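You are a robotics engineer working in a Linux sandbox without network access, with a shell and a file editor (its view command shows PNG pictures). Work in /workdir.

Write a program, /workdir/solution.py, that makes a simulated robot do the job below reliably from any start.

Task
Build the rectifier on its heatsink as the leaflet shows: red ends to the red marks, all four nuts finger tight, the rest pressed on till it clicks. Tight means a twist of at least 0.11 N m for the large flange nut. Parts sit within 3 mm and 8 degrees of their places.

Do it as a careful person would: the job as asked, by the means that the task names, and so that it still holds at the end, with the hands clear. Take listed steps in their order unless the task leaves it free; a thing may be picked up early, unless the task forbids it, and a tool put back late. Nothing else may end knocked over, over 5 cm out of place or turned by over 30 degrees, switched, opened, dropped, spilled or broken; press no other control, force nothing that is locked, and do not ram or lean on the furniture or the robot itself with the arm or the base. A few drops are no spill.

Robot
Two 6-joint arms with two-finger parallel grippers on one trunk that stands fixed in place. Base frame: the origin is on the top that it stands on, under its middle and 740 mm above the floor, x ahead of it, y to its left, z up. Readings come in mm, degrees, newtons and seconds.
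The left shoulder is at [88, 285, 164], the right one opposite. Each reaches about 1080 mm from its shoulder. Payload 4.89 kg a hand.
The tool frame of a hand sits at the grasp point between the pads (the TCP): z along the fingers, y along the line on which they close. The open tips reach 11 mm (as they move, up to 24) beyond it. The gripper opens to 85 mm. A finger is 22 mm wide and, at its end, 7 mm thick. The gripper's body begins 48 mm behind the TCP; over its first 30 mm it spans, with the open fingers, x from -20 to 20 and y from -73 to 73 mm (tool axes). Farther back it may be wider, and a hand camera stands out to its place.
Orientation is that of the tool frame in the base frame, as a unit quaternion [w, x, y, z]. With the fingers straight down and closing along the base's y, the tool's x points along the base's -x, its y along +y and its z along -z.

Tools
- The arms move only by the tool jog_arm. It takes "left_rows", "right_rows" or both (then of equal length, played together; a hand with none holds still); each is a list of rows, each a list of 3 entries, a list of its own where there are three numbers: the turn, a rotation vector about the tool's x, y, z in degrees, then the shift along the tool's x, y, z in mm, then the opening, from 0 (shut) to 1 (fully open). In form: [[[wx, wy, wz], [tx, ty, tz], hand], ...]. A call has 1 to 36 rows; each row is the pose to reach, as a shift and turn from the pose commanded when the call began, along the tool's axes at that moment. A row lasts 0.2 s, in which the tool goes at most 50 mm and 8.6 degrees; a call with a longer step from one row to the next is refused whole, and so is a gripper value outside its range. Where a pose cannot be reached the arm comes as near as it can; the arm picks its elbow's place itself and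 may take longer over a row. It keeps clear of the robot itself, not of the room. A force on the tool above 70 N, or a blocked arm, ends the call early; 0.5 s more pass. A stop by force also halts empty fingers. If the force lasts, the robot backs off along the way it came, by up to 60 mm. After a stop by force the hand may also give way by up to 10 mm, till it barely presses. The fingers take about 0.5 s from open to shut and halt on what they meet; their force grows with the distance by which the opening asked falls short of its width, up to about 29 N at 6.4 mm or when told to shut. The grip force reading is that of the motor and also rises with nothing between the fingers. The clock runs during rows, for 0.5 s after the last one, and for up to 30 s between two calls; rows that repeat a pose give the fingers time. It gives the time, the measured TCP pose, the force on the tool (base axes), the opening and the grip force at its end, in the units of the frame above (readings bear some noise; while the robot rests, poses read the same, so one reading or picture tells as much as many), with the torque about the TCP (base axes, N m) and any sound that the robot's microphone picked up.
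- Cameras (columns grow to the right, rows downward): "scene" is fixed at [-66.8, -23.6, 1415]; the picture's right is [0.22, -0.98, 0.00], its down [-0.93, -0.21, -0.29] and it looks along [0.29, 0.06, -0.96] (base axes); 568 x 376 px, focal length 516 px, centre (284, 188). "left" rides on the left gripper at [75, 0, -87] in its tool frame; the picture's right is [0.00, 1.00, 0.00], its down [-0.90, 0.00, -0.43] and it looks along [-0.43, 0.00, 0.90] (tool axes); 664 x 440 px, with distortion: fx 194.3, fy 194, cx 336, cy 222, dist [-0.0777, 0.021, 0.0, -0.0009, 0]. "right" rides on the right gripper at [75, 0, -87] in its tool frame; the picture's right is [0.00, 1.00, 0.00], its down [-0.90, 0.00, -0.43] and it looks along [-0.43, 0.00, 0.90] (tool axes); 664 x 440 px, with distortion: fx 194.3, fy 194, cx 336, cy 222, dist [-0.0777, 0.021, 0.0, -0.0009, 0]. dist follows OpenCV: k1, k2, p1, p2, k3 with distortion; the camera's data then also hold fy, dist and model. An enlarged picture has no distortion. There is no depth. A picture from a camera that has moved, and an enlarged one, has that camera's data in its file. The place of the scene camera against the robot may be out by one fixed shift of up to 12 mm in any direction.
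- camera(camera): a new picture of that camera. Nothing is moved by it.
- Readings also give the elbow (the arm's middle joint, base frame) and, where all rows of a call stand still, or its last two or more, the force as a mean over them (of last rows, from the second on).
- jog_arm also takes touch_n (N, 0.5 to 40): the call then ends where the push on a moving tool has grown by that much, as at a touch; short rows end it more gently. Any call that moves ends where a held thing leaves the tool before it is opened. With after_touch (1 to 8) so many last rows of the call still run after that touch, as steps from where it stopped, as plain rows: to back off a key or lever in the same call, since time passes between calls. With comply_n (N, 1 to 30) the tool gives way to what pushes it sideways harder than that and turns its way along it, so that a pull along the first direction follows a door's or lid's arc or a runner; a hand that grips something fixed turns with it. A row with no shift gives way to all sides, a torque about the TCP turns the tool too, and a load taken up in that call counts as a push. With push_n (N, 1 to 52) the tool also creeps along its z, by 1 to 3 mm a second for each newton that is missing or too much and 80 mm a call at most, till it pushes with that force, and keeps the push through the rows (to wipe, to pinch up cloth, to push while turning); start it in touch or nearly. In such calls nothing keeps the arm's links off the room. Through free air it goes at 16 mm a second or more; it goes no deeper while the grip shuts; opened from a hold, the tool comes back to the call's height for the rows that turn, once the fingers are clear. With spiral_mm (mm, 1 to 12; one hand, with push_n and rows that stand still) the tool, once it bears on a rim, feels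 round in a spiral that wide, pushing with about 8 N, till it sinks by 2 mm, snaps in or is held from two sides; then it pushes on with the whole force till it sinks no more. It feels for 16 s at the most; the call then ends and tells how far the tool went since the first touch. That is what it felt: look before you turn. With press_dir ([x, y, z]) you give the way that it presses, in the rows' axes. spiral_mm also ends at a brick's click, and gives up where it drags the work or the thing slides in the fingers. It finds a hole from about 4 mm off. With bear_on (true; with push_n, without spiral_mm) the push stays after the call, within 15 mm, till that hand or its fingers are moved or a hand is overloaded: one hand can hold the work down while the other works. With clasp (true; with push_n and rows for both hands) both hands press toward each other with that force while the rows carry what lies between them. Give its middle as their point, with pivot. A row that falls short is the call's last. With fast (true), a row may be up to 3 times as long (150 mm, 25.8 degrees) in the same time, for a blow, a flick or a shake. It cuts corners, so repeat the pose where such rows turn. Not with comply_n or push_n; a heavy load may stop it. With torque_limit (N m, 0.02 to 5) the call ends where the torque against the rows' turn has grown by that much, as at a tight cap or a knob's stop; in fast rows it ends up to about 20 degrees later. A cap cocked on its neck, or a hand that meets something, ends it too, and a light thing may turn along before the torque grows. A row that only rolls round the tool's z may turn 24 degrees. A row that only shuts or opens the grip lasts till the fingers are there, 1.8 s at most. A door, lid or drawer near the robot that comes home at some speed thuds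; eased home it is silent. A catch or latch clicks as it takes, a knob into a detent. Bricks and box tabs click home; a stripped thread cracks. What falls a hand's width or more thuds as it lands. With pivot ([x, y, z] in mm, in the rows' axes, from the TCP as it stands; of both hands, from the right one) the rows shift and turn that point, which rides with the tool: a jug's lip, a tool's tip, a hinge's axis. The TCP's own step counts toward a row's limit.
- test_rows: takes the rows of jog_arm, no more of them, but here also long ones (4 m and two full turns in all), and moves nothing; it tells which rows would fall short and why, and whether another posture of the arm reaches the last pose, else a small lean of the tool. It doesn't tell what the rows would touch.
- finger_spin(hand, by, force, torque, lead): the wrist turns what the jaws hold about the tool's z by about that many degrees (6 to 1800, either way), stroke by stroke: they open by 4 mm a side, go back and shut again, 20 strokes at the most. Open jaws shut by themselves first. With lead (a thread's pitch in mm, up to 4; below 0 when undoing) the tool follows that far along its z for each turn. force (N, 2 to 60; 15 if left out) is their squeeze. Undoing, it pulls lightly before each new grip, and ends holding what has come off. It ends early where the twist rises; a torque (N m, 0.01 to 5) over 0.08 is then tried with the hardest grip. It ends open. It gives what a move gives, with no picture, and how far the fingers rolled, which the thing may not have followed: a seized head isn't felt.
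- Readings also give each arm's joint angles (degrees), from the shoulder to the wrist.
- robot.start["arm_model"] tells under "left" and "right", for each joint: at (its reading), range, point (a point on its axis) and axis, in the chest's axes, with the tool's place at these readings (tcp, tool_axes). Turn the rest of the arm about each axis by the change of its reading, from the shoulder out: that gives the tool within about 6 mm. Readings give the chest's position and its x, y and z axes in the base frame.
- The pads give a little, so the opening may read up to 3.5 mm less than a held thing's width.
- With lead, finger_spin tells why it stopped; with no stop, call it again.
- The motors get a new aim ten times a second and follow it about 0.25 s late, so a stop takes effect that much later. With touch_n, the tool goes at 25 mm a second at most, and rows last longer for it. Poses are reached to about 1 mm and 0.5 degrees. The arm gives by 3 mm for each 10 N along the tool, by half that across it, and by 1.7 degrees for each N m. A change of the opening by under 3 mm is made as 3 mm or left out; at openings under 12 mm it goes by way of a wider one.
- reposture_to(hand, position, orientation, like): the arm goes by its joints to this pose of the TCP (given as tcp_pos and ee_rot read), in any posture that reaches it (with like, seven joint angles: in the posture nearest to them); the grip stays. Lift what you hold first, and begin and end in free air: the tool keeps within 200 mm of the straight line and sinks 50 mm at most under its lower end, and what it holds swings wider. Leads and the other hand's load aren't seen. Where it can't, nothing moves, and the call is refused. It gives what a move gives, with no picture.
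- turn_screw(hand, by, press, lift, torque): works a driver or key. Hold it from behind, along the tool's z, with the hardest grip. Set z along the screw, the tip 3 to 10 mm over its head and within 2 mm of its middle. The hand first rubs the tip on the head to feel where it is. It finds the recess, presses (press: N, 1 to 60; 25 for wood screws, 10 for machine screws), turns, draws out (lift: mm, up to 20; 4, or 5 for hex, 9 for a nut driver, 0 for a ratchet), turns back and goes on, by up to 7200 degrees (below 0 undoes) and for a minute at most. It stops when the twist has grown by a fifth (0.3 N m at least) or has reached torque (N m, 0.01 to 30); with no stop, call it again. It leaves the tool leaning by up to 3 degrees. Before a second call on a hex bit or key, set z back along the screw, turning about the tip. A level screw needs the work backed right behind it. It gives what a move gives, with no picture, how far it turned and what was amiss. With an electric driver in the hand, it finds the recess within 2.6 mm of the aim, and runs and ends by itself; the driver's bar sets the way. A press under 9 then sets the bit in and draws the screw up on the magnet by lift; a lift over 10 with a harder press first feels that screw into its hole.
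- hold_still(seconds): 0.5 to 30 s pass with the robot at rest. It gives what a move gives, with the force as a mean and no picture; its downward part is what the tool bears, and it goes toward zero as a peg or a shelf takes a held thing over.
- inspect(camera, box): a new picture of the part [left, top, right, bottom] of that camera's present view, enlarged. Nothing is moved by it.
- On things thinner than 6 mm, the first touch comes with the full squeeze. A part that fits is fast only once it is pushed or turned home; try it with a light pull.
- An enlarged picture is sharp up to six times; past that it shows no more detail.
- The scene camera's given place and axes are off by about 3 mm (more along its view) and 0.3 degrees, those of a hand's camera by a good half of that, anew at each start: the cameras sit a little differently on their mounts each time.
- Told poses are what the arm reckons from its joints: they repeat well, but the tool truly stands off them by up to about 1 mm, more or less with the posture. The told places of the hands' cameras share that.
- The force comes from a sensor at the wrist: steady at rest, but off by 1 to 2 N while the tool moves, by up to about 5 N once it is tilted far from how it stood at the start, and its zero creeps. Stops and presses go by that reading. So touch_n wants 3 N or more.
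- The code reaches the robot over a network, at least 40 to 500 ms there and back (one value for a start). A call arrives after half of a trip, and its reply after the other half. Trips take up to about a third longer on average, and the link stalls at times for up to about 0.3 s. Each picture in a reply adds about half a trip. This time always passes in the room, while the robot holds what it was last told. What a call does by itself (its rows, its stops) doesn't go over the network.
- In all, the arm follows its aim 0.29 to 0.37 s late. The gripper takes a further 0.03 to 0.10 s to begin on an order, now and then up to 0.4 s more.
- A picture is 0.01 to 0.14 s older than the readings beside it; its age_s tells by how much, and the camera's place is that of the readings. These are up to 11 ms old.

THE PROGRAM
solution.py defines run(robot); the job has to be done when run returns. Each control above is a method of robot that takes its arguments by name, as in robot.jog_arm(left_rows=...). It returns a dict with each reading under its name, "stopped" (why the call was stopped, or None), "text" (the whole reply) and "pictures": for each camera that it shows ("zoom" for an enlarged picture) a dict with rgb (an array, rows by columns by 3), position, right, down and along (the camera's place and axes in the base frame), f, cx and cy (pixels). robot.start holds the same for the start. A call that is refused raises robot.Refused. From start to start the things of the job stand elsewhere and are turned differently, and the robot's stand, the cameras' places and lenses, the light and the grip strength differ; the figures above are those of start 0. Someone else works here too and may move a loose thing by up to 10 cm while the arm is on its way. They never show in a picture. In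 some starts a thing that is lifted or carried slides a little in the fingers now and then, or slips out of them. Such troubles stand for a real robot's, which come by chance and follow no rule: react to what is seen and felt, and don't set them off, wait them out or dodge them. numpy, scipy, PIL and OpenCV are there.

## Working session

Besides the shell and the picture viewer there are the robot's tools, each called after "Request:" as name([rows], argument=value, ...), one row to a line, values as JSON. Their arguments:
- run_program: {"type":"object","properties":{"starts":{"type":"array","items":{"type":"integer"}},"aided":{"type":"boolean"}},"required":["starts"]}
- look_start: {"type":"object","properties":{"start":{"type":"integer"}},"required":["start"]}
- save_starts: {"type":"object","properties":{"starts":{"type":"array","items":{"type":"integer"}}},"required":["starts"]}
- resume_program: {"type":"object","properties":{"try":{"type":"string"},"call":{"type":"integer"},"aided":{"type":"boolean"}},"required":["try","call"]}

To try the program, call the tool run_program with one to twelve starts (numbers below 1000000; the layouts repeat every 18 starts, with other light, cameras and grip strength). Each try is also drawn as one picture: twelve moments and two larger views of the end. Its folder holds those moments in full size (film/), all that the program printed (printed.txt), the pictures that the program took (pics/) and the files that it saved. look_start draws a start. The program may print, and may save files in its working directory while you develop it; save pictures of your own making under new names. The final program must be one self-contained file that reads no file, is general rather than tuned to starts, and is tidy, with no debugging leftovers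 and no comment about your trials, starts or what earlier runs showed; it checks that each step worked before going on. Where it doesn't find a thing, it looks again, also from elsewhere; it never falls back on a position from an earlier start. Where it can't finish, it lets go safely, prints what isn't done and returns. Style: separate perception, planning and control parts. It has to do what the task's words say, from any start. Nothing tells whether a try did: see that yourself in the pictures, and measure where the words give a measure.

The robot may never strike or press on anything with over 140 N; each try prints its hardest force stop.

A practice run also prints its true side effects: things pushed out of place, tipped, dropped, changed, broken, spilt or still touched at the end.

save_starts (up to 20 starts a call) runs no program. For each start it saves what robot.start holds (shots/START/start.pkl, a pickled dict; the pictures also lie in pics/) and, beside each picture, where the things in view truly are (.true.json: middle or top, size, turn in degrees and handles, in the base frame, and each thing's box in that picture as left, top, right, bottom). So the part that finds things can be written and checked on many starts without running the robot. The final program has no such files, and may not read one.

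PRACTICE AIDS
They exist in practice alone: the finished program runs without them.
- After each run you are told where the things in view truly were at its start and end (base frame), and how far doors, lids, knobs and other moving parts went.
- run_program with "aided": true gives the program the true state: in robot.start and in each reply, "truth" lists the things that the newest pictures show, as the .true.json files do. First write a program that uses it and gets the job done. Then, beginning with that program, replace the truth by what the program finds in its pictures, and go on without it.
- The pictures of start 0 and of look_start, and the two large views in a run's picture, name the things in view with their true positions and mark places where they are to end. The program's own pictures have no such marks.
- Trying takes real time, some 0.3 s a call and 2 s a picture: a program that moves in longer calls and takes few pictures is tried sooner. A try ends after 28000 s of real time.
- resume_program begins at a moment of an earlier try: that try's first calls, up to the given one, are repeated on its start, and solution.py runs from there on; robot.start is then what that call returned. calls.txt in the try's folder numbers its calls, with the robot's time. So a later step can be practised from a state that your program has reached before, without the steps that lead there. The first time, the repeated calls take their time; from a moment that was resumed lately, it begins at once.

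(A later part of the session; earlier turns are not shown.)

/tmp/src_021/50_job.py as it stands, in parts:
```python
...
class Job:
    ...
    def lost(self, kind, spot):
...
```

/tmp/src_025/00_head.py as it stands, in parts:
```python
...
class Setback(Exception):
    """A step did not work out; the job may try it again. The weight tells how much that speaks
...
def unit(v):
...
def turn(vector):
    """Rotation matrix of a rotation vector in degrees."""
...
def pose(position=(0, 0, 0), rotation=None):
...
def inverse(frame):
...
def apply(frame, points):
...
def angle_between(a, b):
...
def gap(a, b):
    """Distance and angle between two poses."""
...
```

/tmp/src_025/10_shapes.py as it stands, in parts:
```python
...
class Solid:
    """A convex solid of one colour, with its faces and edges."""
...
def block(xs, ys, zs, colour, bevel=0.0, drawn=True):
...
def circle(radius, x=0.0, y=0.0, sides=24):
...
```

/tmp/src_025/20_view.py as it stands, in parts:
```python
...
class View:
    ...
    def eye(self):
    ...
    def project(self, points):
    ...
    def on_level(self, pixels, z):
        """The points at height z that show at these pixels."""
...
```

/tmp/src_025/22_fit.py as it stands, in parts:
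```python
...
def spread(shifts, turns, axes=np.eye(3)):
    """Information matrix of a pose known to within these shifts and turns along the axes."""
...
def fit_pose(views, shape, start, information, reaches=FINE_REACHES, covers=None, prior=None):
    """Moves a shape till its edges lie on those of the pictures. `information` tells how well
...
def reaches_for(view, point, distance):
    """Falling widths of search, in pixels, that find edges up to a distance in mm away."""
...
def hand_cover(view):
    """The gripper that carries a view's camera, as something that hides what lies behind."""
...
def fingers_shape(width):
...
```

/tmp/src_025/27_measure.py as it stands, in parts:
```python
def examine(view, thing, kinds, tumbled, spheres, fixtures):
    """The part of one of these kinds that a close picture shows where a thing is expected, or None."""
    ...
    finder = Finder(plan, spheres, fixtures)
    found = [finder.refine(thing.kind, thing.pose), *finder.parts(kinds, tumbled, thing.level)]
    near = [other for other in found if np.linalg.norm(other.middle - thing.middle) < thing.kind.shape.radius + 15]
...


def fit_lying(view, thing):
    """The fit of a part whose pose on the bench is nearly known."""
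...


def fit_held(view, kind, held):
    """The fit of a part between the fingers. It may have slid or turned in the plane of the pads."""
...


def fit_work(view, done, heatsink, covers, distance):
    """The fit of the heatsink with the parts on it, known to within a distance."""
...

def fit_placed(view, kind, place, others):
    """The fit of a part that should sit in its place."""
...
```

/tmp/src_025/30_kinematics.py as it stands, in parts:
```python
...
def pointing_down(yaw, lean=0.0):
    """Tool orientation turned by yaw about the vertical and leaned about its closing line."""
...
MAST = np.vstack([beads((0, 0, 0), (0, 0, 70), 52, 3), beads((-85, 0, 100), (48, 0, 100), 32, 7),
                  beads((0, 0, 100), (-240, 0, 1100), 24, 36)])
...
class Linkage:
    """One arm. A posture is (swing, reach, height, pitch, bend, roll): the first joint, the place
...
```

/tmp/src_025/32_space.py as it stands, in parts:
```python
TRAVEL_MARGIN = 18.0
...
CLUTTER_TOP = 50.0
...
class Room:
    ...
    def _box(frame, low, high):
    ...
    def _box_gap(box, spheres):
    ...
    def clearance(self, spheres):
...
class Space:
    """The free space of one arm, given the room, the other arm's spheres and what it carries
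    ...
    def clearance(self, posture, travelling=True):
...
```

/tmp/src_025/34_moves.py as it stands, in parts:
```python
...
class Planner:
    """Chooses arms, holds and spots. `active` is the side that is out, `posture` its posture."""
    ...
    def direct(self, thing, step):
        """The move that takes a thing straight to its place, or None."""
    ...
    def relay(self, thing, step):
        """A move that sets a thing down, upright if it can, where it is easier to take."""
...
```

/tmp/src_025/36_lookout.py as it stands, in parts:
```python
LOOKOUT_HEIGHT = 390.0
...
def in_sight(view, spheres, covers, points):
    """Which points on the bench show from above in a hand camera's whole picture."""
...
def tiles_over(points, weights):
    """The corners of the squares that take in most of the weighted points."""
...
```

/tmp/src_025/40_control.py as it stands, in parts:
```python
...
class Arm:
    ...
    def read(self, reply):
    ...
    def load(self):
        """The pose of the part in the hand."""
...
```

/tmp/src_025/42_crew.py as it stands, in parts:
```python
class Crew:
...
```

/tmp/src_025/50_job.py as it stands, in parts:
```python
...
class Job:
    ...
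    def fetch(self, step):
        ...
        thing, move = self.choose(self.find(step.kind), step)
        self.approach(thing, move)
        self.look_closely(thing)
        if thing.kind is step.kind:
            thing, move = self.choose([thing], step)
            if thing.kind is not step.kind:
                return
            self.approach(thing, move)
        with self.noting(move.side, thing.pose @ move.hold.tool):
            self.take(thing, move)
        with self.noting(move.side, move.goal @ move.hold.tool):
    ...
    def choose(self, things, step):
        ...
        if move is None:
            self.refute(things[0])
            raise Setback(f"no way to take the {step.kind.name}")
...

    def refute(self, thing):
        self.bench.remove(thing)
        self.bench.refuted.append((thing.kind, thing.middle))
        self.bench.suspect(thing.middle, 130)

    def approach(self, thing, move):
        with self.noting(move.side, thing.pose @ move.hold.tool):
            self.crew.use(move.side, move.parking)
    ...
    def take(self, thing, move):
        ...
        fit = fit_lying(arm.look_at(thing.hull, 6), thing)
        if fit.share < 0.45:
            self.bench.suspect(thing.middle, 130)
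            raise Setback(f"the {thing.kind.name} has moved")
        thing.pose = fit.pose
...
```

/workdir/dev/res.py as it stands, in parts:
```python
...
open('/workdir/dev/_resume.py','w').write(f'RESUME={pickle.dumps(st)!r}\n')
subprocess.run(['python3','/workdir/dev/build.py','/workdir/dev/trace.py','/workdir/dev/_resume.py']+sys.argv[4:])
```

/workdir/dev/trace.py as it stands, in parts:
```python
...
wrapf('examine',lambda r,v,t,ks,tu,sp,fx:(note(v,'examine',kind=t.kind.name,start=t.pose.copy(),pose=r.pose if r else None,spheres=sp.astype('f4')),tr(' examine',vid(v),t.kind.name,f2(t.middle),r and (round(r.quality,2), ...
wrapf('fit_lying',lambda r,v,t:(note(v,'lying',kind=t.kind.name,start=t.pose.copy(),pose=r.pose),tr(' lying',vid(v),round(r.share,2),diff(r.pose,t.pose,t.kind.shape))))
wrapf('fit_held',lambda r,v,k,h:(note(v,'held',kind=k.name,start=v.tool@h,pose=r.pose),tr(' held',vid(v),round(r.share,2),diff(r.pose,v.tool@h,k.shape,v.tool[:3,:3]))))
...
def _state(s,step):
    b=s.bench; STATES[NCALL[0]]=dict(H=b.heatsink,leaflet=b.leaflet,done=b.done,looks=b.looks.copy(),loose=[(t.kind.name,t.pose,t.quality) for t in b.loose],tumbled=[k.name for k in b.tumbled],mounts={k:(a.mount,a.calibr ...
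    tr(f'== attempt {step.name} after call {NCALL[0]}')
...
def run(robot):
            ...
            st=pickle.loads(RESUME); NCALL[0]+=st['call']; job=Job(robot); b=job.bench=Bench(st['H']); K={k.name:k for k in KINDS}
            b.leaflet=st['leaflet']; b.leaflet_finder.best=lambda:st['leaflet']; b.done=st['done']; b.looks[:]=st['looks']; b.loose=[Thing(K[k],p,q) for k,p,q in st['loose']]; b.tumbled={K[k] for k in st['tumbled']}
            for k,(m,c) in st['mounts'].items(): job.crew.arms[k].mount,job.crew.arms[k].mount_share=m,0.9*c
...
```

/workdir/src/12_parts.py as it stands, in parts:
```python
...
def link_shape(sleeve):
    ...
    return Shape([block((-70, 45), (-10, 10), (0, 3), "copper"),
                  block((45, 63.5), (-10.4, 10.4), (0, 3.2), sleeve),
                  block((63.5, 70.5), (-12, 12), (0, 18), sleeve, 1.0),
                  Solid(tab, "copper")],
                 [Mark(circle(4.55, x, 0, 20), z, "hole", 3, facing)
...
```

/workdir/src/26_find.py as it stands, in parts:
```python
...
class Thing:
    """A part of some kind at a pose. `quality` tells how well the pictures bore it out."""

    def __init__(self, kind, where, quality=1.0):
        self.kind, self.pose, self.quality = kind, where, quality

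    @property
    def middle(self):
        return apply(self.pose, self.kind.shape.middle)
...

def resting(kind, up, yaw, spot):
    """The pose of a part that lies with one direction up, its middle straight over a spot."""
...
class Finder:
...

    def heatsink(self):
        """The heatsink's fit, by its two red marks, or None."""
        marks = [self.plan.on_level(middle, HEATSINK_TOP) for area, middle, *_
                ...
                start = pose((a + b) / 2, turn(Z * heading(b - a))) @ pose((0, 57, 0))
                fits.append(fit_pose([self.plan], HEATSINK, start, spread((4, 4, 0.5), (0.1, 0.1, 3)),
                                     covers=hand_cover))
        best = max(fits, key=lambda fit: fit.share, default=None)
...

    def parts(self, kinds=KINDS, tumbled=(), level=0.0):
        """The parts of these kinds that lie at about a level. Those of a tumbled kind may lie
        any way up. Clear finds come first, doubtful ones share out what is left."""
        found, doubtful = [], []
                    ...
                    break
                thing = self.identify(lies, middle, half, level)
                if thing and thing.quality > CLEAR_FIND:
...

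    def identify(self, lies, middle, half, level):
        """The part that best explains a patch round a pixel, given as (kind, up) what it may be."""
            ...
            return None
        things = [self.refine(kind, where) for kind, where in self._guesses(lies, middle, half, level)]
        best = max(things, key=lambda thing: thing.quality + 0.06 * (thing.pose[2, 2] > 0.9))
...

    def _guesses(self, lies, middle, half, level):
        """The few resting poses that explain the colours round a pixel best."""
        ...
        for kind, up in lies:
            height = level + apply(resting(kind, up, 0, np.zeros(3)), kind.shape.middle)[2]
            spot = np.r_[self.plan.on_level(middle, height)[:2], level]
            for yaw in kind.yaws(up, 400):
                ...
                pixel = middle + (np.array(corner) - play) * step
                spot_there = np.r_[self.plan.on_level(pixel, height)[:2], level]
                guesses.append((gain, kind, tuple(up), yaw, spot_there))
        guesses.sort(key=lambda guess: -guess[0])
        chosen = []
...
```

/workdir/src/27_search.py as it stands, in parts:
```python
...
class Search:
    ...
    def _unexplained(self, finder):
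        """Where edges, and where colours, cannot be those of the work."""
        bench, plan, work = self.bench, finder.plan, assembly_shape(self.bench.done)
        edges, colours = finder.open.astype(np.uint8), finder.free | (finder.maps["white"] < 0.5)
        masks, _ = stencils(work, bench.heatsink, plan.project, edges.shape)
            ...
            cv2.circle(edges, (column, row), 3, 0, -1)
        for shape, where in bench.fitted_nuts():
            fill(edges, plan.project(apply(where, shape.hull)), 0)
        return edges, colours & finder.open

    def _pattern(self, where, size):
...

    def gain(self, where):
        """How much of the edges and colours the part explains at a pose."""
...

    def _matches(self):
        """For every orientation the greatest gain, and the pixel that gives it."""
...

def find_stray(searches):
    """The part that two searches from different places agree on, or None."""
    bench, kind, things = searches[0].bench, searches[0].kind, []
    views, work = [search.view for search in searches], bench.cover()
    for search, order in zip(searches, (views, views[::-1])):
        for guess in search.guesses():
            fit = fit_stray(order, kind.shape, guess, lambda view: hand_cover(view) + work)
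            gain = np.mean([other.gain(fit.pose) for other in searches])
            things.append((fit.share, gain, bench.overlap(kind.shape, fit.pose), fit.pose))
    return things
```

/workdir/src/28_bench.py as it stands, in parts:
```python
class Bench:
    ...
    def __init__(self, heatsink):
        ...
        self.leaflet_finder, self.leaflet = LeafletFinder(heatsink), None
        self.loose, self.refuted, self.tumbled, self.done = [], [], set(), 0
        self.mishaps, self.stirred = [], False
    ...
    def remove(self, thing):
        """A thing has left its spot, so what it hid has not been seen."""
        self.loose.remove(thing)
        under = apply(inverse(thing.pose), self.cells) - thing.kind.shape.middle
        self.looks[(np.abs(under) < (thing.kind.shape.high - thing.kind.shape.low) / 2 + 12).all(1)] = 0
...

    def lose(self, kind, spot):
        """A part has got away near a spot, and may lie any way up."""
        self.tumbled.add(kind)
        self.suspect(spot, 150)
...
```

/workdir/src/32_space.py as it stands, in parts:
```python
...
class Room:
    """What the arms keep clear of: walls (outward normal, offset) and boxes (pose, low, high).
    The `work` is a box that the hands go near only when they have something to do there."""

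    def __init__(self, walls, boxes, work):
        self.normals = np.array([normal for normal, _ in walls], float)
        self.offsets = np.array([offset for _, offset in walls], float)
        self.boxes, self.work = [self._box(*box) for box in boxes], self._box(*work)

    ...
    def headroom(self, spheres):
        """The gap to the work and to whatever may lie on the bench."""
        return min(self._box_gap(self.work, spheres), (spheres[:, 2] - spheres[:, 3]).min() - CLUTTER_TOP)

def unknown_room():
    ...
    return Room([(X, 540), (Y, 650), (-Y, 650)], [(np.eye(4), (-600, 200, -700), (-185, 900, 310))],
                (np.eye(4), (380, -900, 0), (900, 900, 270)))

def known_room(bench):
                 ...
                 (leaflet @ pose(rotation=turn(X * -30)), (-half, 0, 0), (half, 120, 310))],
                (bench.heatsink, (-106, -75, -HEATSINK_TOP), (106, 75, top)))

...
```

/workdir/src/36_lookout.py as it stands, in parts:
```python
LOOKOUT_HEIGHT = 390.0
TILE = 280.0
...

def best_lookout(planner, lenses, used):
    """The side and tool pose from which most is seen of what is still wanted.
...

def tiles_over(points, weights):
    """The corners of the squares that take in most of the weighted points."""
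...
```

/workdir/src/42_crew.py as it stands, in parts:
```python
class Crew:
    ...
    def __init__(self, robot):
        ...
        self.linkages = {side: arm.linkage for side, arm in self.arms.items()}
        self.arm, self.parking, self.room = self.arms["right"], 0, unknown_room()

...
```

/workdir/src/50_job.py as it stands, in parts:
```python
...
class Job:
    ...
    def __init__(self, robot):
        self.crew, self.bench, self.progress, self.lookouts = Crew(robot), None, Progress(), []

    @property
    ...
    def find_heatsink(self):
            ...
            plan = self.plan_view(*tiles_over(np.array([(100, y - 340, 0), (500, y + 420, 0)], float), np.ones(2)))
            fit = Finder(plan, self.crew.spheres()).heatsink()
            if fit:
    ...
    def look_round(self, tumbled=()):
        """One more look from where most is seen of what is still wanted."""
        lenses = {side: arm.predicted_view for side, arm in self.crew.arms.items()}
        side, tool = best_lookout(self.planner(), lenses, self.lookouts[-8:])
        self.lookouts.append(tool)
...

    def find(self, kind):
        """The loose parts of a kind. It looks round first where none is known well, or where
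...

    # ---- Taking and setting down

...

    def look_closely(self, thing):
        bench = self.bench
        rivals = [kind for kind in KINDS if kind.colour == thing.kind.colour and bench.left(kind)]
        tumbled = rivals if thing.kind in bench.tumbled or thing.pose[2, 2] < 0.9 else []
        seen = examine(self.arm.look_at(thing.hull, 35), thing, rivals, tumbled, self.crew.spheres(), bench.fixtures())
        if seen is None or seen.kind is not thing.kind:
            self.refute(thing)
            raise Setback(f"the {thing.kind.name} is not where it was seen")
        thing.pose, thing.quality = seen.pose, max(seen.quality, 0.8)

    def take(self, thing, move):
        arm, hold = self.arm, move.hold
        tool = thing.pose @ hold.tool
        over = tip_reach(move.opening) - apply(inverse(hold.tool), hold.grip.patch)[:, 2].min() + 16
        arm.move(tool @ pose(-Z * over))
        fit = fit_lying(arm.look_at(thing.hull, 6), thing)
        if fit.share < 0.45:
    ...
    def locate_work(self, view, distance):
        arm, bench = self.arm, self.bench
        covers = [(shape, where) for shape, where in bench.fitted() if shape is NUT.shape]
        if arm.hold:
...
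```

```bash
cd /workdir; python3 - <<'EOF'
exec(open('/workdir/dev/ed.py').read())
between('27_search.py','def find_stray(',None,'''def find_stray(searches):
    """The part that two searches from different places agree on, or None."""
    bench, kind, best, most = searches[0].bench, searches[0].kind, None, 0.8
    views, work = [search.view for search in searches], bench.cover()
    for search, order in zip(searches, (views, views[::-1])):
        for guess in search.guesses():
            fit = fit_stray(order, kind.shape, guess, lambda view: hand_cover(view) + work)
            if fit.share > 0.55 and bench.overlap(kind.shape, fit.pose) < 5:
                merit = fit.share * np.mean([other.gain(fit.pose) for other in searches])
                if merit > most:
                    best, most = Thing(kind, fit.pose, 0.95, stray=True), merit
    return best


''')
sub('27_search.py','''        for shape, where in bench.fitted_nuts():
            fill(edges, plan.project(apply(where, shape.hull)), 0)
        return edges, colours & finder.open
''','''        others = np.zeros_like(edges)
        for thing in bench.loose:
            if thing.kind.colour == self.kind.colour and thing.quality > CLEAR_FIND:
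                fill(others, plan.project(thing.hull), 1)
        for shape, where in bench.fitted_nuts():
            fill(others, plan.project(apply(where, shape.hull)), 1)
        new = finder.open & ~grown(others, 1)
        return (edges > 0) & new, colours & new
''')
sub('27_search.py','edges, colours = finder.open.astype(np.uint8), finder.free | (finder.maps["white"] < 0.5)','edges = np.ones(finder.open.shape, np.uint8)\n        colours = finder.free | (finder.maps["white"] < 0.5)')
sub('27_search.py','"""Where edges, and where colours, cannot be those of the work."""','"""Where edges, and where colours, cannot be those of the work or of a known part."""')
sub('26_find.py','''    """A part of some kind at a pose. `quality` tells how well the pictures bore it out."""

    def __init__(self, kind, where, quality=1.0):
        self.kind, self.pose, self.quality = kind, where, quality
''','''    """A part of some kind at a pose. `quality` tells how well the pictures bore it out.
    A `stray` was found by a search, and need not lie flat on the bench."""

    def __init__(self, kind, where, quality=1.0, stray=False):
        self.kind, self.pose, self.quality, self.stray = kind, where, quality, stray
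''')
between('26_find.py','''    @property
    def level(self):''','def resting(','\n')
sub('26_find.py','''    def parts(self, kinds=KINDS, tumbled=(), level=0.0):
        """The parts of these kinds that lie at about a level. Those of a tumbled kind may lie
        any way up. Clear finds come first, doubtful ones share out what is left."""''','''    def parts(self, kinds, tumbled):
        """The parts of these kinds that lie on the bench. Those of a tumbled kind may lie any
        way up. Clear finds come first, doubtful ones share out what is left."""''')
sub('26_find.py','self.identify(lies, middle, half, level)','self.identify(lies, middle, half)')
sub('26_find.py','def identify(self, lies, middle, half, level)','def identify(self, lies, middle, half)')
sub('26_find.py','self._guesses(lies, middle, half, level)','self._guesses(lies, middle, half)')
sub('26_find.py','def _guesses(self, lies, middle, half, level)','def _guesses(self, lies, middle, half)')
sub('26_find.py','height = level + apply(resting','height = apply(resting')
sub('26_find.py','spot = np.r_[self.plan.on_level(middle, height)[:2], level]','spot = self.plan.on_level(middle, height) * (1, 1, 0)')
sub('26_find.py','''                spot_there = np.r_[self.plan.on_level(pixel, height)[:2], level]
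                guesses.append((gain, kind, tuple(up), yaw, spot_there))
''','''                guesses.append((gain, kind, tuple(up), yaw, self.plan.on_level(pixel, height) * (1, 1, 0)))
''')
sub('27_measure.py','finder.parts(kinds, tumbled, thing.level)','finder.parts(kinds, tumbled)')
between('27_measure.py','def fit_lying(','def fit_held(','''def fit_lying(view, thing, work):
    """The fit of a loose part whose pose is nearly known; the work may hide some of it."""
    rise, tilt = (1.0, 1.0) if thing.stray or thing.kind.unsteady else (0.3, 0.2)
    information = spread((1.5, 1.5, rise), (tilt, tilt, 2.0 if thing.kind.period or thing.stray else 0.01))
    return fit_pose([view], thing.kind.shape, thing.pose, information,
                    reaches_for(view, thing.middle, 2.5), lambda view: hand_cover(view) + work)


''')
sub('26_find.py','''    def heatsink(self):
        """The heatsink's fit, by its two red marks, or None."""''','''    def heatsink(self, done):
        """The fit of the heatsink with the parts of so many steps, by its two red marks, or None."""''')
sub('26_find.py','''                fits.append(fit_pose([self.plan], HEATSINK, start, spread((4, 4, 0.5), (0.1, 0.1, 3)),
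                                     covers=hand_cover))''','''                fits.append(fit_pose([self.plan], assembly_shape(done), start,
                                     spread((4, 4, 0.5), (0.1, 0.1, 3)), covers=hand_cover))''')
sub('28_bench.py','self.loose, self.refuted, self.tumbled, self.done = [], [], set(), 0','self.loose, self.refuted, self.lost, self.done = [], [], {}, 0')
sub('28_bench.py','self.tumbled.add(kind)','self.lost[kind] = spot * (1, 1, 0)')
sub('32_space.py','''    The `work` is a box that the hands go near only when they have something to do there."""

    def __init__(self, walls, boxes, work):''','''    The `works` are boxes that the hands go near only when they have something to do there."""

    def __init__(self, walls, boxes, works):''')
sub('32_space.py','self.boxes, self.work = [self._box(*box) for box in boxes], self._box(*work)','self.boxes, self.works = [self._box(*box) for box in boxes], [self._box(*box) for box in works]')
sub('32_space.py','''        return min(self._box_gap(self.work, spheres), (spheres[:, 2] - spheres[:, 3]).min() - CLUTTER_TOP)''','''        return min((spheres[:, 2] - spheres[:, 3]).min() - CLUTTER_TOP,
                   *(self._box_gap(box, spheres) for box in self.works))''')
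sub('32_space.py','(np.eye(4), (380, -900, 0), (900, 900, 270)))','[(np.eye(4), (380, -900, 0), (900, 900, 270))])')
sub('32_space.py','''                (bench.heatsink, (-106, -75, -HEATSINK_TOP), (106, 75, top)))''','''                [(bench.heatsink, (-106, -75, -HEATSINK_TOP), (106, 75, top)),
                 *((thing.pose, thing.kind.shape.low, thing.kind.shape.high)
                   for thing in bench.loose if thing.stray)])''')
between('36_lookout.py','def best_lookout(','def tiles_over(','''def seen_from(planner, lenses, side, tool, points):
    """Which points a hand's camera would see with the tool at a pose: none, if it can't be there.
    `lenses` gives for a side the function that predicts its picture."""
    bench, linkage = planner.bench, planner.linkages[side]
    space, posture = Space(linkage, planner.room, planner.parked[side, 0]), linkage.posture(tool)
    if space.clearance(posture) < TRAVEL_MARGIN:
        return np.zeros(len(points), bool)
    spheres = np.vstack([MAST, space.other, *linkage.spheres(posture)[:3]])
    covers = [(fingers_shape(round(FULL_OPENING)), tool), (HEATSINK_BODY, bench.heatsink)]
    covers += [] if bench.leaflet is None else [(LEAFLET, bench.leaflet)]
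    return in_sight(lenses[side](tool), spheres, covers, points)


def best_lookout(planner, lenses, used):
    """The side and tool pose, not yet used, from which most is seen of what is still wanted."""
    bench, wanted, options = planner.bench, planner.bench.wanted(), []
    chosen = wanted > 0.01 * wanted.max()
    for side, x, y, yaw in itertools.product(lenses, (-150, -40, 70), range(-360, 481, 120), LOOKOUT_YAWS):
        tool = pose((*(bench.heatsink[:2, 3] + (x, y)), LOOKOUT_HEIGHT), pointing_down(yaw))
        if all(max(gap(tool, old)) > 20 for old in used):
            seen = seen_from(planner, lenses, side, tool, bench.cells[chosen])
            worth = (1.0 if side == planner.active else 0.8) * (1 - abs(yaw) / 1200)
            options.append((worth * wanted[chosen][seen].sum(), side, tool))
    return max(options, key=lambda option: option[0])[1:]


def best_stands(planner, lenses, spot, reach, bearing):
    """The side and two tool poses that look down on a spot from either side, about along a bearing."""
    points, options = spot + np.c_[np.r_[circle(reach), circle(reach / 2)], np.zeros(48)], []
    for side, yaw, swing, rise, aside in itertools.product(lenses, LOOKOUT_YAWS, (0, 60, 120), (0, 80),
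                                                           (0, 0.3)):
        height, rotation = 230 + 1.3 * reach + rise, pointing_down(yaw)
        middle = spot + height * (Z + aside * unit((300, 0.1, 0) - spot * (1, 1, 0)))
        way = 0.17 * height * turn(Z * (bearing + swing)) @ X
        tools = [pose(middle + k * way - lenses[side](pose(rotation=rotation)).eye, rotation) for k in (-1, 1)]
        seen = np.prod([seen_from(planner, lenses, side, tool, points).mean() for tool in tools])
        cost = (side != planner.active) + abs(yaw) / 180 + swing / 120 + rise / 80 + aside * 3
        options.append((seen * (1 - 0.05 * cost), side, tools))
    seen, side, tools = max(options, key=lambda option: option[0])
    if not seen:
        raise Setback("there is nowhere to look from")
    return side, tools


''')
sub('36_lookout.py','LOOKOUT_HEIGHT = 390.0','LOOKOUT_HEIGHT, LOOKOUT_YAWS = 390.0, (0, 90, -90, 180)')
sub('42_crew.py','''        self.arm, self.parking, self.room''','''        self.lenses = {side: arm.predicted_view for side, arm in self.arms.items()}
        self.arm, self.parking, self.room''')
sub('50_job.py','''        lenses = {side: arm.predicted_view for side, arm in self.crew.arms.items()}
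        side, tool = best_lookout(self.planner(), lenses, self.lookouts[-8:])''','''        side, tool = best_lookout(self.planner(), self.crew.lenses, self.lookouts[-8:])''')
sub('50_job.py','''        self.crew, self.bench, self.progress, self.lookouts = Crew(robot), None, Progress(), []
''','''        self.crew, self.bench, self.progress = Crew(robot), None, Progress()
        self.lookouts, self.bearings = [], itertools.count(0, 75)
''')
between('50_job.py','    def find(self, kind):','    # ---- Taking and','''    def search(self, kind, spot, reach):
        """Looks from two sides for a part that may lie in any pose near a spot. Tells whether it is there."""
        bench, searches = self.bench, []
        side, tools = best_stands(self.planner(), self.crew.lenses, spot, reach, next(self.bearings))
        self.crew.use(side)
        self.arm.set_opening(FULL_OPENING)
        for tool in tools:
            self.crew.go(tool)
            view = self.arm.look_at(spot + np.c_[circle(reach), np.zeros(24)], 0.5 * kind.shape.radius)
            align(view, bench)
            searches.append(Search(view, self.crew.spheres(), bench, kind, spot, reach))
        stray = find_stray(searches)
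        if stray:
            bench.add(stray)
        return stray in bench.loose

    def find(self, kind):
        """The loose parts of a kind to choose from. It looks round first where none is known well,
        or where something has been stirred up, and searches the work for one that got away."""
        bench = self.bench
        for look in range(LOOKS):
            known = [thing for thing in bench.known(kind) if thing.quality > 0.62 - 0.06 * max(0, look - 3)]
            if known and not (bench.stirred and (look == 0 or look < 3 and len(known) < bench.left(kind))):
                bench.stirred = False
                return ([thing for thing in known if thing.stray]
                        or [thing for thing in known if thing.quality > known[0].quality - 0.2])
            if look % 2 and kind in bench.lost:
                self.search(kind, (bench.heatsink[:3, 3] if look % 4 == 1 else bench.lost[kind]) + 12 * Z, 115)
            else:
                self.look_round({*bench.lost, kind} if look > 1 else {*bench.lost})
        raise Setback(f"no {kind.name} is in sight")

''')
between('50_job.py','    def look_closely(','    def take(','''    def look_closely(self, thing):
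        """Makes sure of a part from above. Where it doesn't seem to lie flat, a search measures it."""
        bench, kind = self.bench, thing.kind
        rivals = [other for other in KINDS if other.colour == kind.colour and bench.left(other)]
        tumbled = rivals if kind in bench.lost or thing.pose[2, 2] < 0.9 else []
        seen = examine(self.arm.look_at(thing.hull, 35), thing, rivals, tumbled, self.crew.spheres(),
                       bench.fixtures())
        if seen is None or seen.kind is not kind:
            self.refute(thing)
            raise Setback(f"the {kind.name} is not where it was seen")
        thing.pose, thing.quality = seen.pose, max(seen.quality, 0.8)

''')
sub('50_job.py','fit = fit_lying(arm.look_at(thing.hull, 6), thing)','fit = fit_lying(arm.look_at(thing.hull, 6), thing, self.bench.cover())')
sub('50_job.py','covers = [(shape, where) for shape, where in bench.fitted() if shape is NUT.shape]','covers = bench.fitted_nuts()')
sub('27_measure.py','def fit_placed(','''def align(view, bench):
    """Corrects the place of a picture's camera by the work, where enough of that shows in it."""
    fit = fit_work(view, bench.done, bench.heatsink, bench.fitted_nuts(), 4.0)
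    if fit.share > 0.35 and fit.count > 500:
        view.mount = inverse(view.told) @ bench.heatsink @ inverse(fit.pose) @ view.camera


def fit_placed(''')
sub('50_job.py','Finder(plan, self.crew.spheres()).heatsink()','Finder(plan, self.crew.spheres()).heatsink(0)')
EOF
grep -h "examine" runs/0{18,21,24,25}_*/trace.txt | awk '{ $1=""; print }' | grep -oP 'examine \d+ \K.*' | sed -E 's/\[[^]]*\] \(([0-9.]+),.*up., (\[[^]]*\]).*/\1 \2/' | awk '{q=$(NF-3); if (q+0<0.76 || $NF+0<0.995) print}' | sort | head -70; grep -h examine runs/0{18,21,24,25}_*/trace.txt | wc -l
```

```text
black sleeved link 0.76 [0.07, 0.08, 0.99]
diode module 0.55 [1.0, -0.0, -0.03]
diode module 0.56 [1.0, -0.01, -0.03]
diode module 0.66 [1.0, 0.0, -0.0]
diode module 0.73 [1.0, -0.0, 0.01]
diode module 0.75 [0.0, -0.0, 1.0]
large flange nut [124.34, 125.61, 5.53] None
large flange nut [201.8, -65.9, 5.47] None
red sleeved link 0.77 [0.27, -0.0, -0.96]
red sleeved link 0.79 [-0.23, 0.18, 0.96]
red sleeved link 0.81 [-0.25, 0.17, 0.95]
red sleeved link 0.83 [0.14, 0.01, 0.99]
red sleeved link 0.83 [0.27, 0.03, -0.96]
red sleeved link 0.84 [0.25, 0.07, -0.97]
red sleeved link 0.85 [-0.25, 0.17, 0.95]
red sleeved link [274.68, 332.16, 2.55] None
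red sleeved link [278.91, 328.61, 8.07] None
snubber capacitor [117.4, 148.22, 12.9] None
thermal switch 0.73 [-0.0, -0.0, 1.0]
261
```

```bash
cd /workdir; python3 - <<'EOF'
exec(open('/workdir/dev/ed.py').read())
between('27_search.py','    def gain(self, where):','    def _matches(','''    def support(self, where):
        """How much of the edges and colours the part explains at a pose, and how well the worst
        of its colours agrees (-1 to 1)."""
        middle = apply(where, self.kind.shape.middle)
        patterns, centre = self._pattern(where, self._size(middle)), tuple(self.plan.project(middle).round())
        gains = np.array([(cv2.getRectSubPix(layer, pattern.shape, centre) * pattern).sum()
                          for layer, pattern in zip(self.layers, patterns)])
        return gains.sum(), (gains[2:] / (patterns[2:].sum((1, 2)) + 0.01)).min()

''')
sub('27_search.py','''                merit = fit.share * np.mean([other.gain(fit.pose) for other in searches])
                if merit > most:
                    best, most = Thing(kind, fit.pose, 0.95, stray=True), merit
''','''                gain, colours = np.mean([other.support(fit.pose) for other in searches], 0)
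                if fit.share * gain > most and colours > -0.5:
                    best, most = Thing(kind, fit.pose, 0.95, stray=True), fit.share * gain
''')
between('50_job.py','    def look_closely(','    def take(','''    def look_closely(self, thing):
        """Makes sure of a part from above. Tells whether it plainly rests there; if not, it is
        searched for, and the next attempt starts from what that shows."""
        bench, kind = self.bench, thing.kind
        rivals = [other for other in KINDS if other.colour == kind.colour and bench.left(other)]
        tumbled = rivals if kind in bench.lost or thing.pose[2, 2] < 0.9 else []
        seen = examine(self.arm.look_at(thing.hull, 35), thing, rivals, tumbled, self.crew.spheres(),
                       bench.fixtures())
        if seen and seen.kind is not kind:
            bench.refute(thing)
            bench.add(seen)
        elif seen and seen.quality > 0.72 and (seen.pose[2, 2] > 0.98 or not kind.unsteady):
            thing.pose, thing.quality = seen.pose, max(seen.quality, 0.8)
            return True
        else:
            bench.remove(thing)
            if not self.search(kind, thing.middle, 30):
                bench.refute(thing)
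                if seen:
                    bench.add(Thing(kind, seen.pose, seen.quality + 0.1, stray=True))
        return False

''')
between('50_job.py','    def refute(','    def approach(','')
sub('50_job.py','self.refute(things[0])','self.bench.refute(things[0])')
between('50_job.py','''        self.approach(thing, move)
        self.look_closely(thing)''','        with self.noting(move.side, thing.pose @ move.hold.tool):\n            self.take','''        self.approach(thing, move)
        if not (thing.stray or self.look_closely(thing)):
            return
        if thing.kind is step.kind:
            thing, move = self.choose([thing], step)
            if thing.kind is not step.kind:
                return
            self.approach(thing, move)
''')
sub('50_job.py','''        if fit.share < 0.45:
            self.bench.suspect(thing.middle, 130)
''','''        if fit.share < 0.45:
            self.bench.refute(thing)
''')
sub('28_bench.py','''        self.loose.remove(thing)
''','''        self.loose = [other for other in self.loose if other is not thing]
''')
sub('28_bench.py','''    def lose(''','''    def refute(self, thing):
        """A thing is not as it was seen: it may lie nearby, and a like find counts for less."""
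        self.remove(thing)
        self.refuted.append((thing.kind, thing.middle))
        self.suspect(thing.middle, 130)

    def lose(''')
sub('dev/trace.py',"wrapf('fit_lying',lambda r,v,t:","wrapf('find_stray',lambda r,ss:([note(s.view,'stray',kind=s.kind.name,H=s.bench.heatsink,done=s.bench.done,pose=r and r.pose,spheres=s.spheres.astype('f4'),spot=s.spot,reach=s.reach) for s in ss],tr(' SEARCH',[vid(s.view) for s in ss],ss[0].kind.name,f2(ss[0].spot),r and (f2(r.middle),'up',f2(r.pose[2,:3])))))\n_si=Search.__init__\ndef _s(self,view,spheres,bench,kind,spot,reach): _si(self,view,spheres,bench,kind,spot,reach); self.spheres,self.spot,self.reach=spheres,spot,reach\nSearch.__init__=_s\nwrapf('fit_lying',lambda r,v,t,w:")
sub('dev/trace.py',"tumbled=[k.name for k in b.tumbled]","lost={k.name:v for k,v in b.lost.items()}")
sub('dev/trace.py',"b.tumbled={K[k] for k in st['tumbled']}","b.lost={K[k]:v for k,v in st.get('lost',{}).items()}")
sub('dev/trace.py',"loose=[(t.kind.name,t.pose,t.quality) for t in b.loose]","loose=[(t.kind.name,t.pose,t.quality,t.stray) for t in b.loose]")
sub('dev/trace.py',"[Thing(K[k],p,q) for k,p,q in st['loose']]","[Thing(K[k],*r) for k,*r in st['loose']]")
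EOF
grep -n "tumbled\|\.level" src/*.py | cut -c1-150
cat > dev/s3.py <<'EOF'
exec(open('/workdir/dev/s1.py').read().split("if __name__")[0])
import sys
start=pickle.load(open('/workdir/shots/1/start.pkl','rb'))
links={s:Linkage(start['arm_model'][s],np.array(start['chest position'])) for s in('left','right')}
ims=[];labs=[]
for s,a,kind,bench,views,spheres,T in samples(tuple(int(x) for x in sys.argv[1:])):
    bench.heatsink=fit_work(views[0],bench.done,bench.heatsink,[],4.0).pose; bench.looks[:]=1
    for v in views: align(v,bench)
    S=[Search(v,sp,bench,kind,apply(bench.heatsink,Z*15),110) for v,sp in zip(views,spheres)]
    t=find_stray(S)
    if not t: print(s,a,kind.name,'none'); continue
    bench.add(t); step=[st for st in STEPS[bench.done:] if st.kind is kind][0]
    t0=time.time(); P=Planner(bench,links,'right',np.array([0,300,300,0,0,0.]))
    m=P.direct(t,step) or P.relay(t,step)
    print(s,a,kind.name.split()[-1][:5],'done',bench.done,np.round(err(kind,t.pose,T)),'col',np.round([x.support(t.pose)[1] for x in S],2),'at',apply(inverse(bench.heatsink),t.middle).round(),m and (m.side,round(m.cost,1),m.final,'lean',round(angle_between((t.pose@m.hold.tool)[:3,2],-Z))),f'{time.time()-t0:.0f}s',flush=True)
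    ims.append(overlay(views[0],[(kind.shape,t.pose)])); labs.append(f'{s} {a} {bool(m)}')
sheet(ims,f's3_{sys.argv[1]}.png',cols=4,scale=0.5,labels=labs)
EOF
export OMP_NUM_THREADS=1 OPENBLAS_NUM_THREADS=1; (timeout 560 python3 dev/s3.py 58 60 > /tmp/o1 2>&1 & timeout 560 python3 dev/s3.py 61 67 > /tmp/o2 2>&1; wait); cat /tmp/o1 /tmp/o2
```

```text
src/26_find.py:136:    def parts(self, kinds, tumbled):
src/26_find.py:137:        """The parts of these kinds that lie on the bench. Those of a tumbled kind may lie any
src/26_find.py:143:                    if up is Z or kind in tumbled or kind.unsteady]
src/27_measure.py:1:def examine(view, thing, kinds, tumbled, spheres, fixtures):
src/27_measure.py:7:    found = [finder.refine(thing.kind, thing.pose), *finder.parts(kinds, tumbled)]
src/50_job.py:100:    def take_in(self, plan, tumbled=()):
src/50_job.py:110:        for thing in finder.parts([kind for kind in KINDS if bench.left(kind)], tumbled):
src/50_job.py:115:    def look_round(self, tumbled=()):
src/50_job.py:123:        self.take_in(self.plan_view(*tiles_over(self.bench.cells[seen], self.bench.wanted()[seen])), tumbled)
src/50_job.py:226:        tumbled = rivals if kind in bench.lost or thing.pose[2, 2] < 0.9 else []
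src/50_job.py:227:        seen = examine(self.arm.look_at(thing.hull, 35), thing, rivals, tumbled, self.crew.spheres(),
58 36 modul done 1 [ 1.  0. 18. 18.] col [0.72 0.03] at [-56.   4.  24.] ('right', np.float64(3.8), True, 'lean', 18) 0s
58 46 switc done 1 [ 1. -2.  1.  0.] col [-0.27 -0.02] at [-27.  -5.   9.] ('right', np.float64(0.4), True, 'lean', 1) 0s
58 51 nut done 1 [199. -73.   1.  94.] col [0.89 0.8 ] at [-127.  104.  -40.] ('right', np.float64(0.1), True, 'lean', 1) 0s
58 56 nut done 1 [ 1. -1.  1.  0.] col [0.04 0.1 ] at [  6. -37.   5.] ('right', np.float64(3.5), True, 'lean', 1) 0s
58 61 boot done 1 [ 1. -1. 89. 90.] col [0.9  0.88] at [-5. 20.  6.] None 3s
58 66 senso done 1 [1. 0. 2. 3.] col [-0.29 -0.14] at [-25.  23.  21.] ('right', np.float64(0.6), True, 'lean', 2) 0s
60 46 nut done 4 [ 0. -2.  2.  0.] col [0.64 0.86] at [ 52. -94. -41.] ('right', np.float64(3.7), True, 'lean', 2) 0s
60 51 nut done 4 [ 0. -1.  1.  0.] col [0.3  0.22] at [ 67. -34.   5.] ('right', np.float64(3.8), True, 'lean', 1) 0s
60 97 nut done 4 [ 0. -1.  1.  0.] col [0.3  0.22] at [ 67. -34.   5.] ('right', np.float64(3.8), True, 'lean', 1) 0s
60 102 nut done 4 [ 1. -1.  1.  0.] col [0.31 0.22] at [ 68. -33.   5.] ('right', np.float64(3.3), True, 'lean', 1) 0s
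60 120 red sleeved link none
61 42 capac done 2 [ 1. -1. 90. 90.] col [0.45 0.58] at [ 1.  7. 16.] None 5s
61 55 nut done 2 [ 0. -2.  2.  0.] col [-0.49 -0.17] at [10. 26.  5.] ('right', np.float64(7.7), False, 'lean', 2) 4s
61 60 nut done 2 [ 2. -4. 97. 98.] col [0.94 0.83] at [-55. -89. -41.] None 0s
61 65 boot done 2 [  1.  -2. 175. 180.] col [0.8  0.95] at [  2. -27.  13.] None 10s
61 70 senso done 2 [ 1. -1.  0.  0.] col [-0.17 -0.18] at [  8. -27.  35.] ('right', np.float64(0.4), True, 'lean', 0) 0s
67 76 nut done 6 [0. 0. 0. 0.] col [-0.25 -0.04] at [  5. -11.  34.] ('right', np.float64(1.8), True, 'lean', 0) 0s
67 81 nut done 6 [ 0. -0.  0.  0.] col [-0.19 -0.03] at [  5. -11.  34.] ('right', np.float64(1.8), True, 'lean', 0) 0s
67 89 nut done 6 [ 0. -1.  0.  0.] col [-0.22 -0.03] at [  5. -11.  34.] ('right', np.float64(1.9), True, 'lean', 0) 0s
67 94 nut done 6 [ 0. -1.  0.  0.] col [-0.11 -0.04] at [  5. -11.  34.] ('right', np.float64(1.9), True, 'lean', 0) 0s
```

```bash
cd /workdir; cat > /tmp/t.py <<'EOF'
exec(open('/workdir/dev/s1.py').read().split("if __name__")[0])
R=[r for r in pickle.load(open('/tmp/s2_58.pkl','rb')) if r[1]==120][0][3]; p=max(R,key=lambda r:r[0]*r[1])[-1]
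for s,a,kind,bench,views,spheres,T in samples((60,)):
    if a!=120: continue
    bench.heatsink=fit_work(views[0],bench.done,bench.heatsink,[],4.0).pose
    for v in views: align(v,bench)
    for k in (RED_LINK,BLACK_LINK):
        S=[Search(v,sp,bench,k,apply(bench.heatsink,Z*15),110) for v,sp in zip(views,spheres)]
        print(k.name,S[0].colours,[x.support(p) for x in S])
    ims=[overlay(v,[(kind.shape,p)]) for v in views]+[v.rgb for v in views]
    sheet(ims,'a.png',cols=2,scale=0.8)
EOF
python3 /tmp/t.py
```

```text
red sleeved link ['copper', 'red'] [(np.float32(2.2470355), np.float32(-0.59322643)), (np.float32(2.5257492), np.float32(-0.61655873))]
black sleeved link ['black', 'copper'] [(np.float32(2.1619036), np.float32(-0.9190051)), (np.float32(2.446354), np.float32(-0.9256283))]
```

View /workdir/v/a.png

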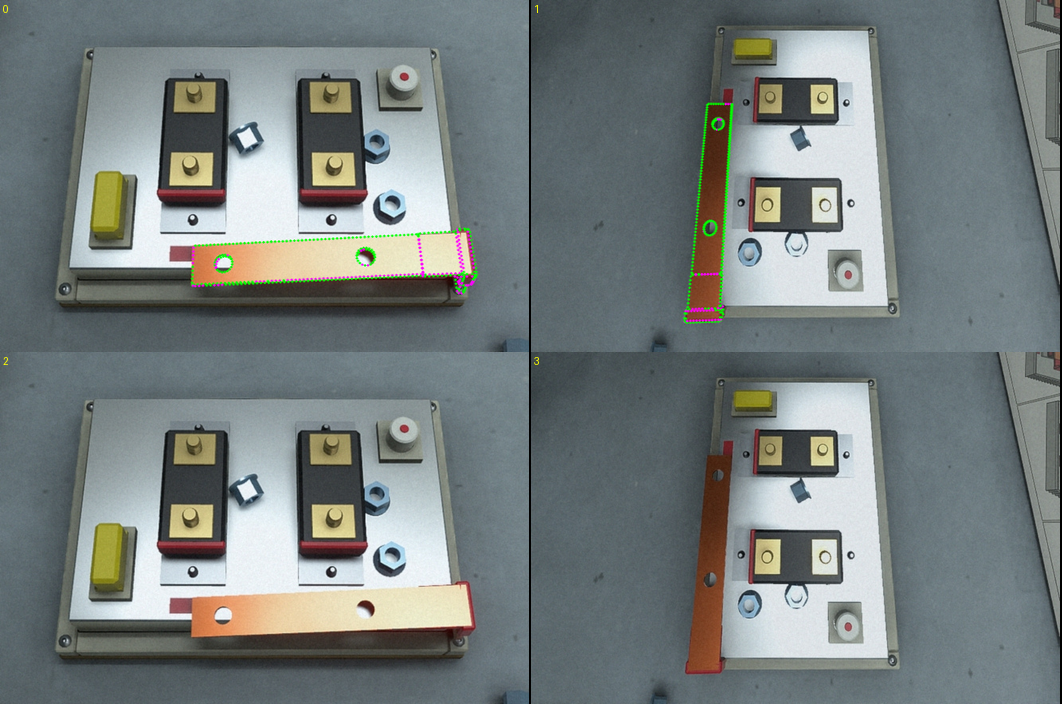

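View /workdir/v/s3_61.png

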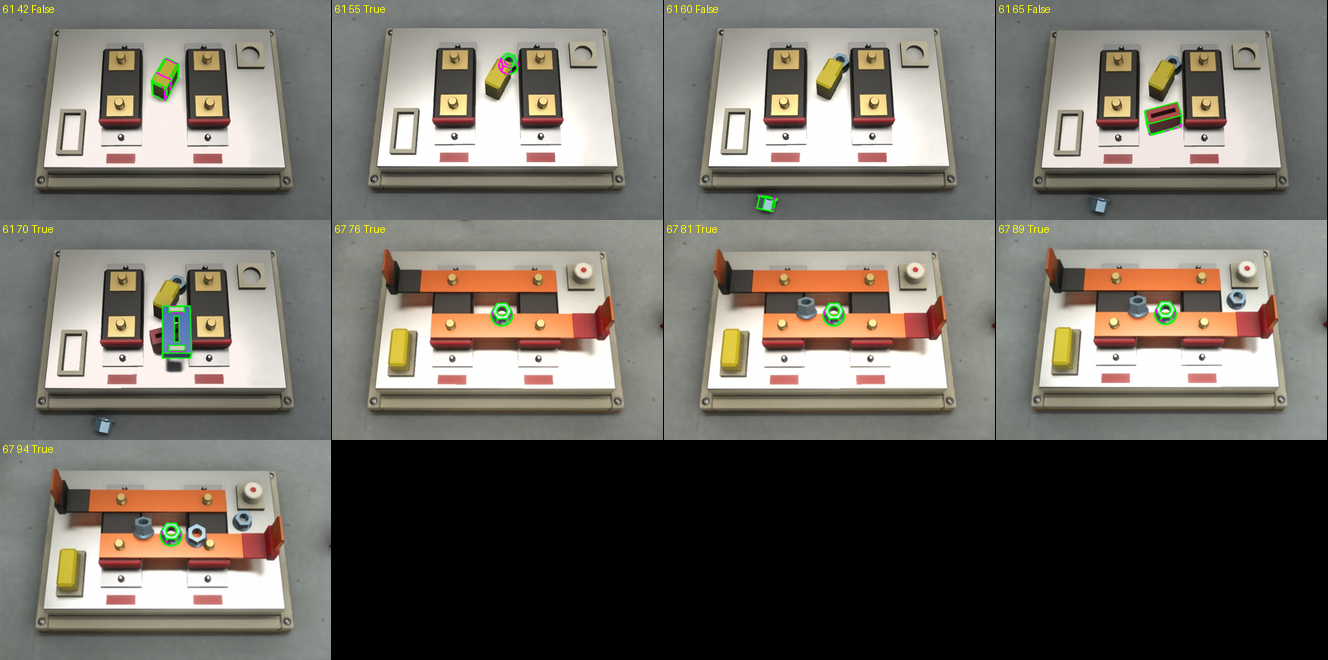

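```bash
cd /workdir; python3 - <<'EOF'
exec(open('/workdir/dev/ed.py').read())
sub('12_parts.py','''                  block((45, 63.5), (-10.4, 10.4), (0, 3.2), sleeve),
                  block((63.5, 70.5), (-12, 12), (0, 18), sleeve, 1.0),
                  Solid(tab, "copper")],''','''                  block((45, 63.5), (-10.4, 10.4), (0.4, 3.2), sleeve),
                  block((63.5, 70.5), (-12, 12), (0.4, 18), sleeve, 1.0),
                  block((44, 68.5), (-10, 10), (0, 0.3), "copper", drawn=False),
                  Solid(tab, "copper")],''')
sub('27_search.py','''        """How much of the edges and colours the part explains at a pose, and how well the worst
        of its colours agrees (-1 to 1)."""''','''        """How much of the edges and colours the part explains at a pose, and how well the worst
        of its colours agrees (-1 to 1), which tells one link from the other."""''')
sub('27_search.py','''if fit.share * gain > most and colours > -0.5:''','''if fit.share * gain > most and (colours > -0.4 or not kind.unsteady):''')
EOF
python3 /tmp/t.py; cat dev/p2.py; timeout 500 python3 dev/p2.py
```

```text
red sleeved link ['copper', 'red'] [(np.float32(2.4787667), np.float32(0.36731216)), (np.float32(2.9672575), np.float32(0.3088528))]
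black sleeved link ['black', 'copper'] [(np.float32(2.4041905), np.float32(-0.77505016)), (np.float32(2.9126856), np.float32(-0.6606029))]
__name__='x'; exec(open('/workdir/dev/p1.py').read())
n=int(sys.argv[1]); spot=np.array([float(a) for a in sys.argv[2:4]])
b=layout(n); thing=min(b.loose,key=lambda t:np.linalg.norm(t.middle[:2]-spot)); kind=thing.kind
print(kind.name,thing.middle,heading(thing.pose[:3,0]),b.heatsink[:3,3])
P=Planner(b,LK,'right',LK['right'].posture(pose((275,-60,390),pointing_down(0)))); rows=[]
for gi,grip in enumerate(kind.grips):
  for sign in (1,-1):
    for slant in range(-180,180,15):
        R=grip_rotation(grip,sign,slant)
        for side in P._rough_costs(thing.pose,grip,R,True):
            hs=P._usable(holds(kind,grip,sign,slant),thing.pose,thing.pose,None)
            for h in hs[:1]:
                T=thing.pose@h.tool; lk=LK[side]
                for pk in range(len(PARKING)):
                    e=Space(lk,P.room,P.parked[side,pk]); l=Space(lk,P.room,P.parked[side,pk],h.load)
                    g=[e.gaps(lk.posture(T),False),e.gaps(lk.posture(e.hover(T,-T[:3,2],60)),False),l.gaps(lk.posture(l.hover(T,Z,40)),False)]
                    rows.append((np.min(g),side,pk,gi,sign,slant,*[x.round() for x in g],P._station(side,pk,h,thing.pose,b.obstacles(thing))))
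rows.sort(key=lambda r:-r[0]); seen=set()
for r in rows:
    k=(r[1],*r[3:6])
    if k not in seen and len(seen)<12: print(round(r[0]),*r[1:]); seen.add(k)Traceback (most recent call last):
  File "/workdir/dev/p2.py", line 2, in <module>
    n=int(sys.argv[1]); spot=np.array([float(a) for a in sys.argv[2:4]])
          ~~~~~~~~^^^
IndexError: list index out of range
```

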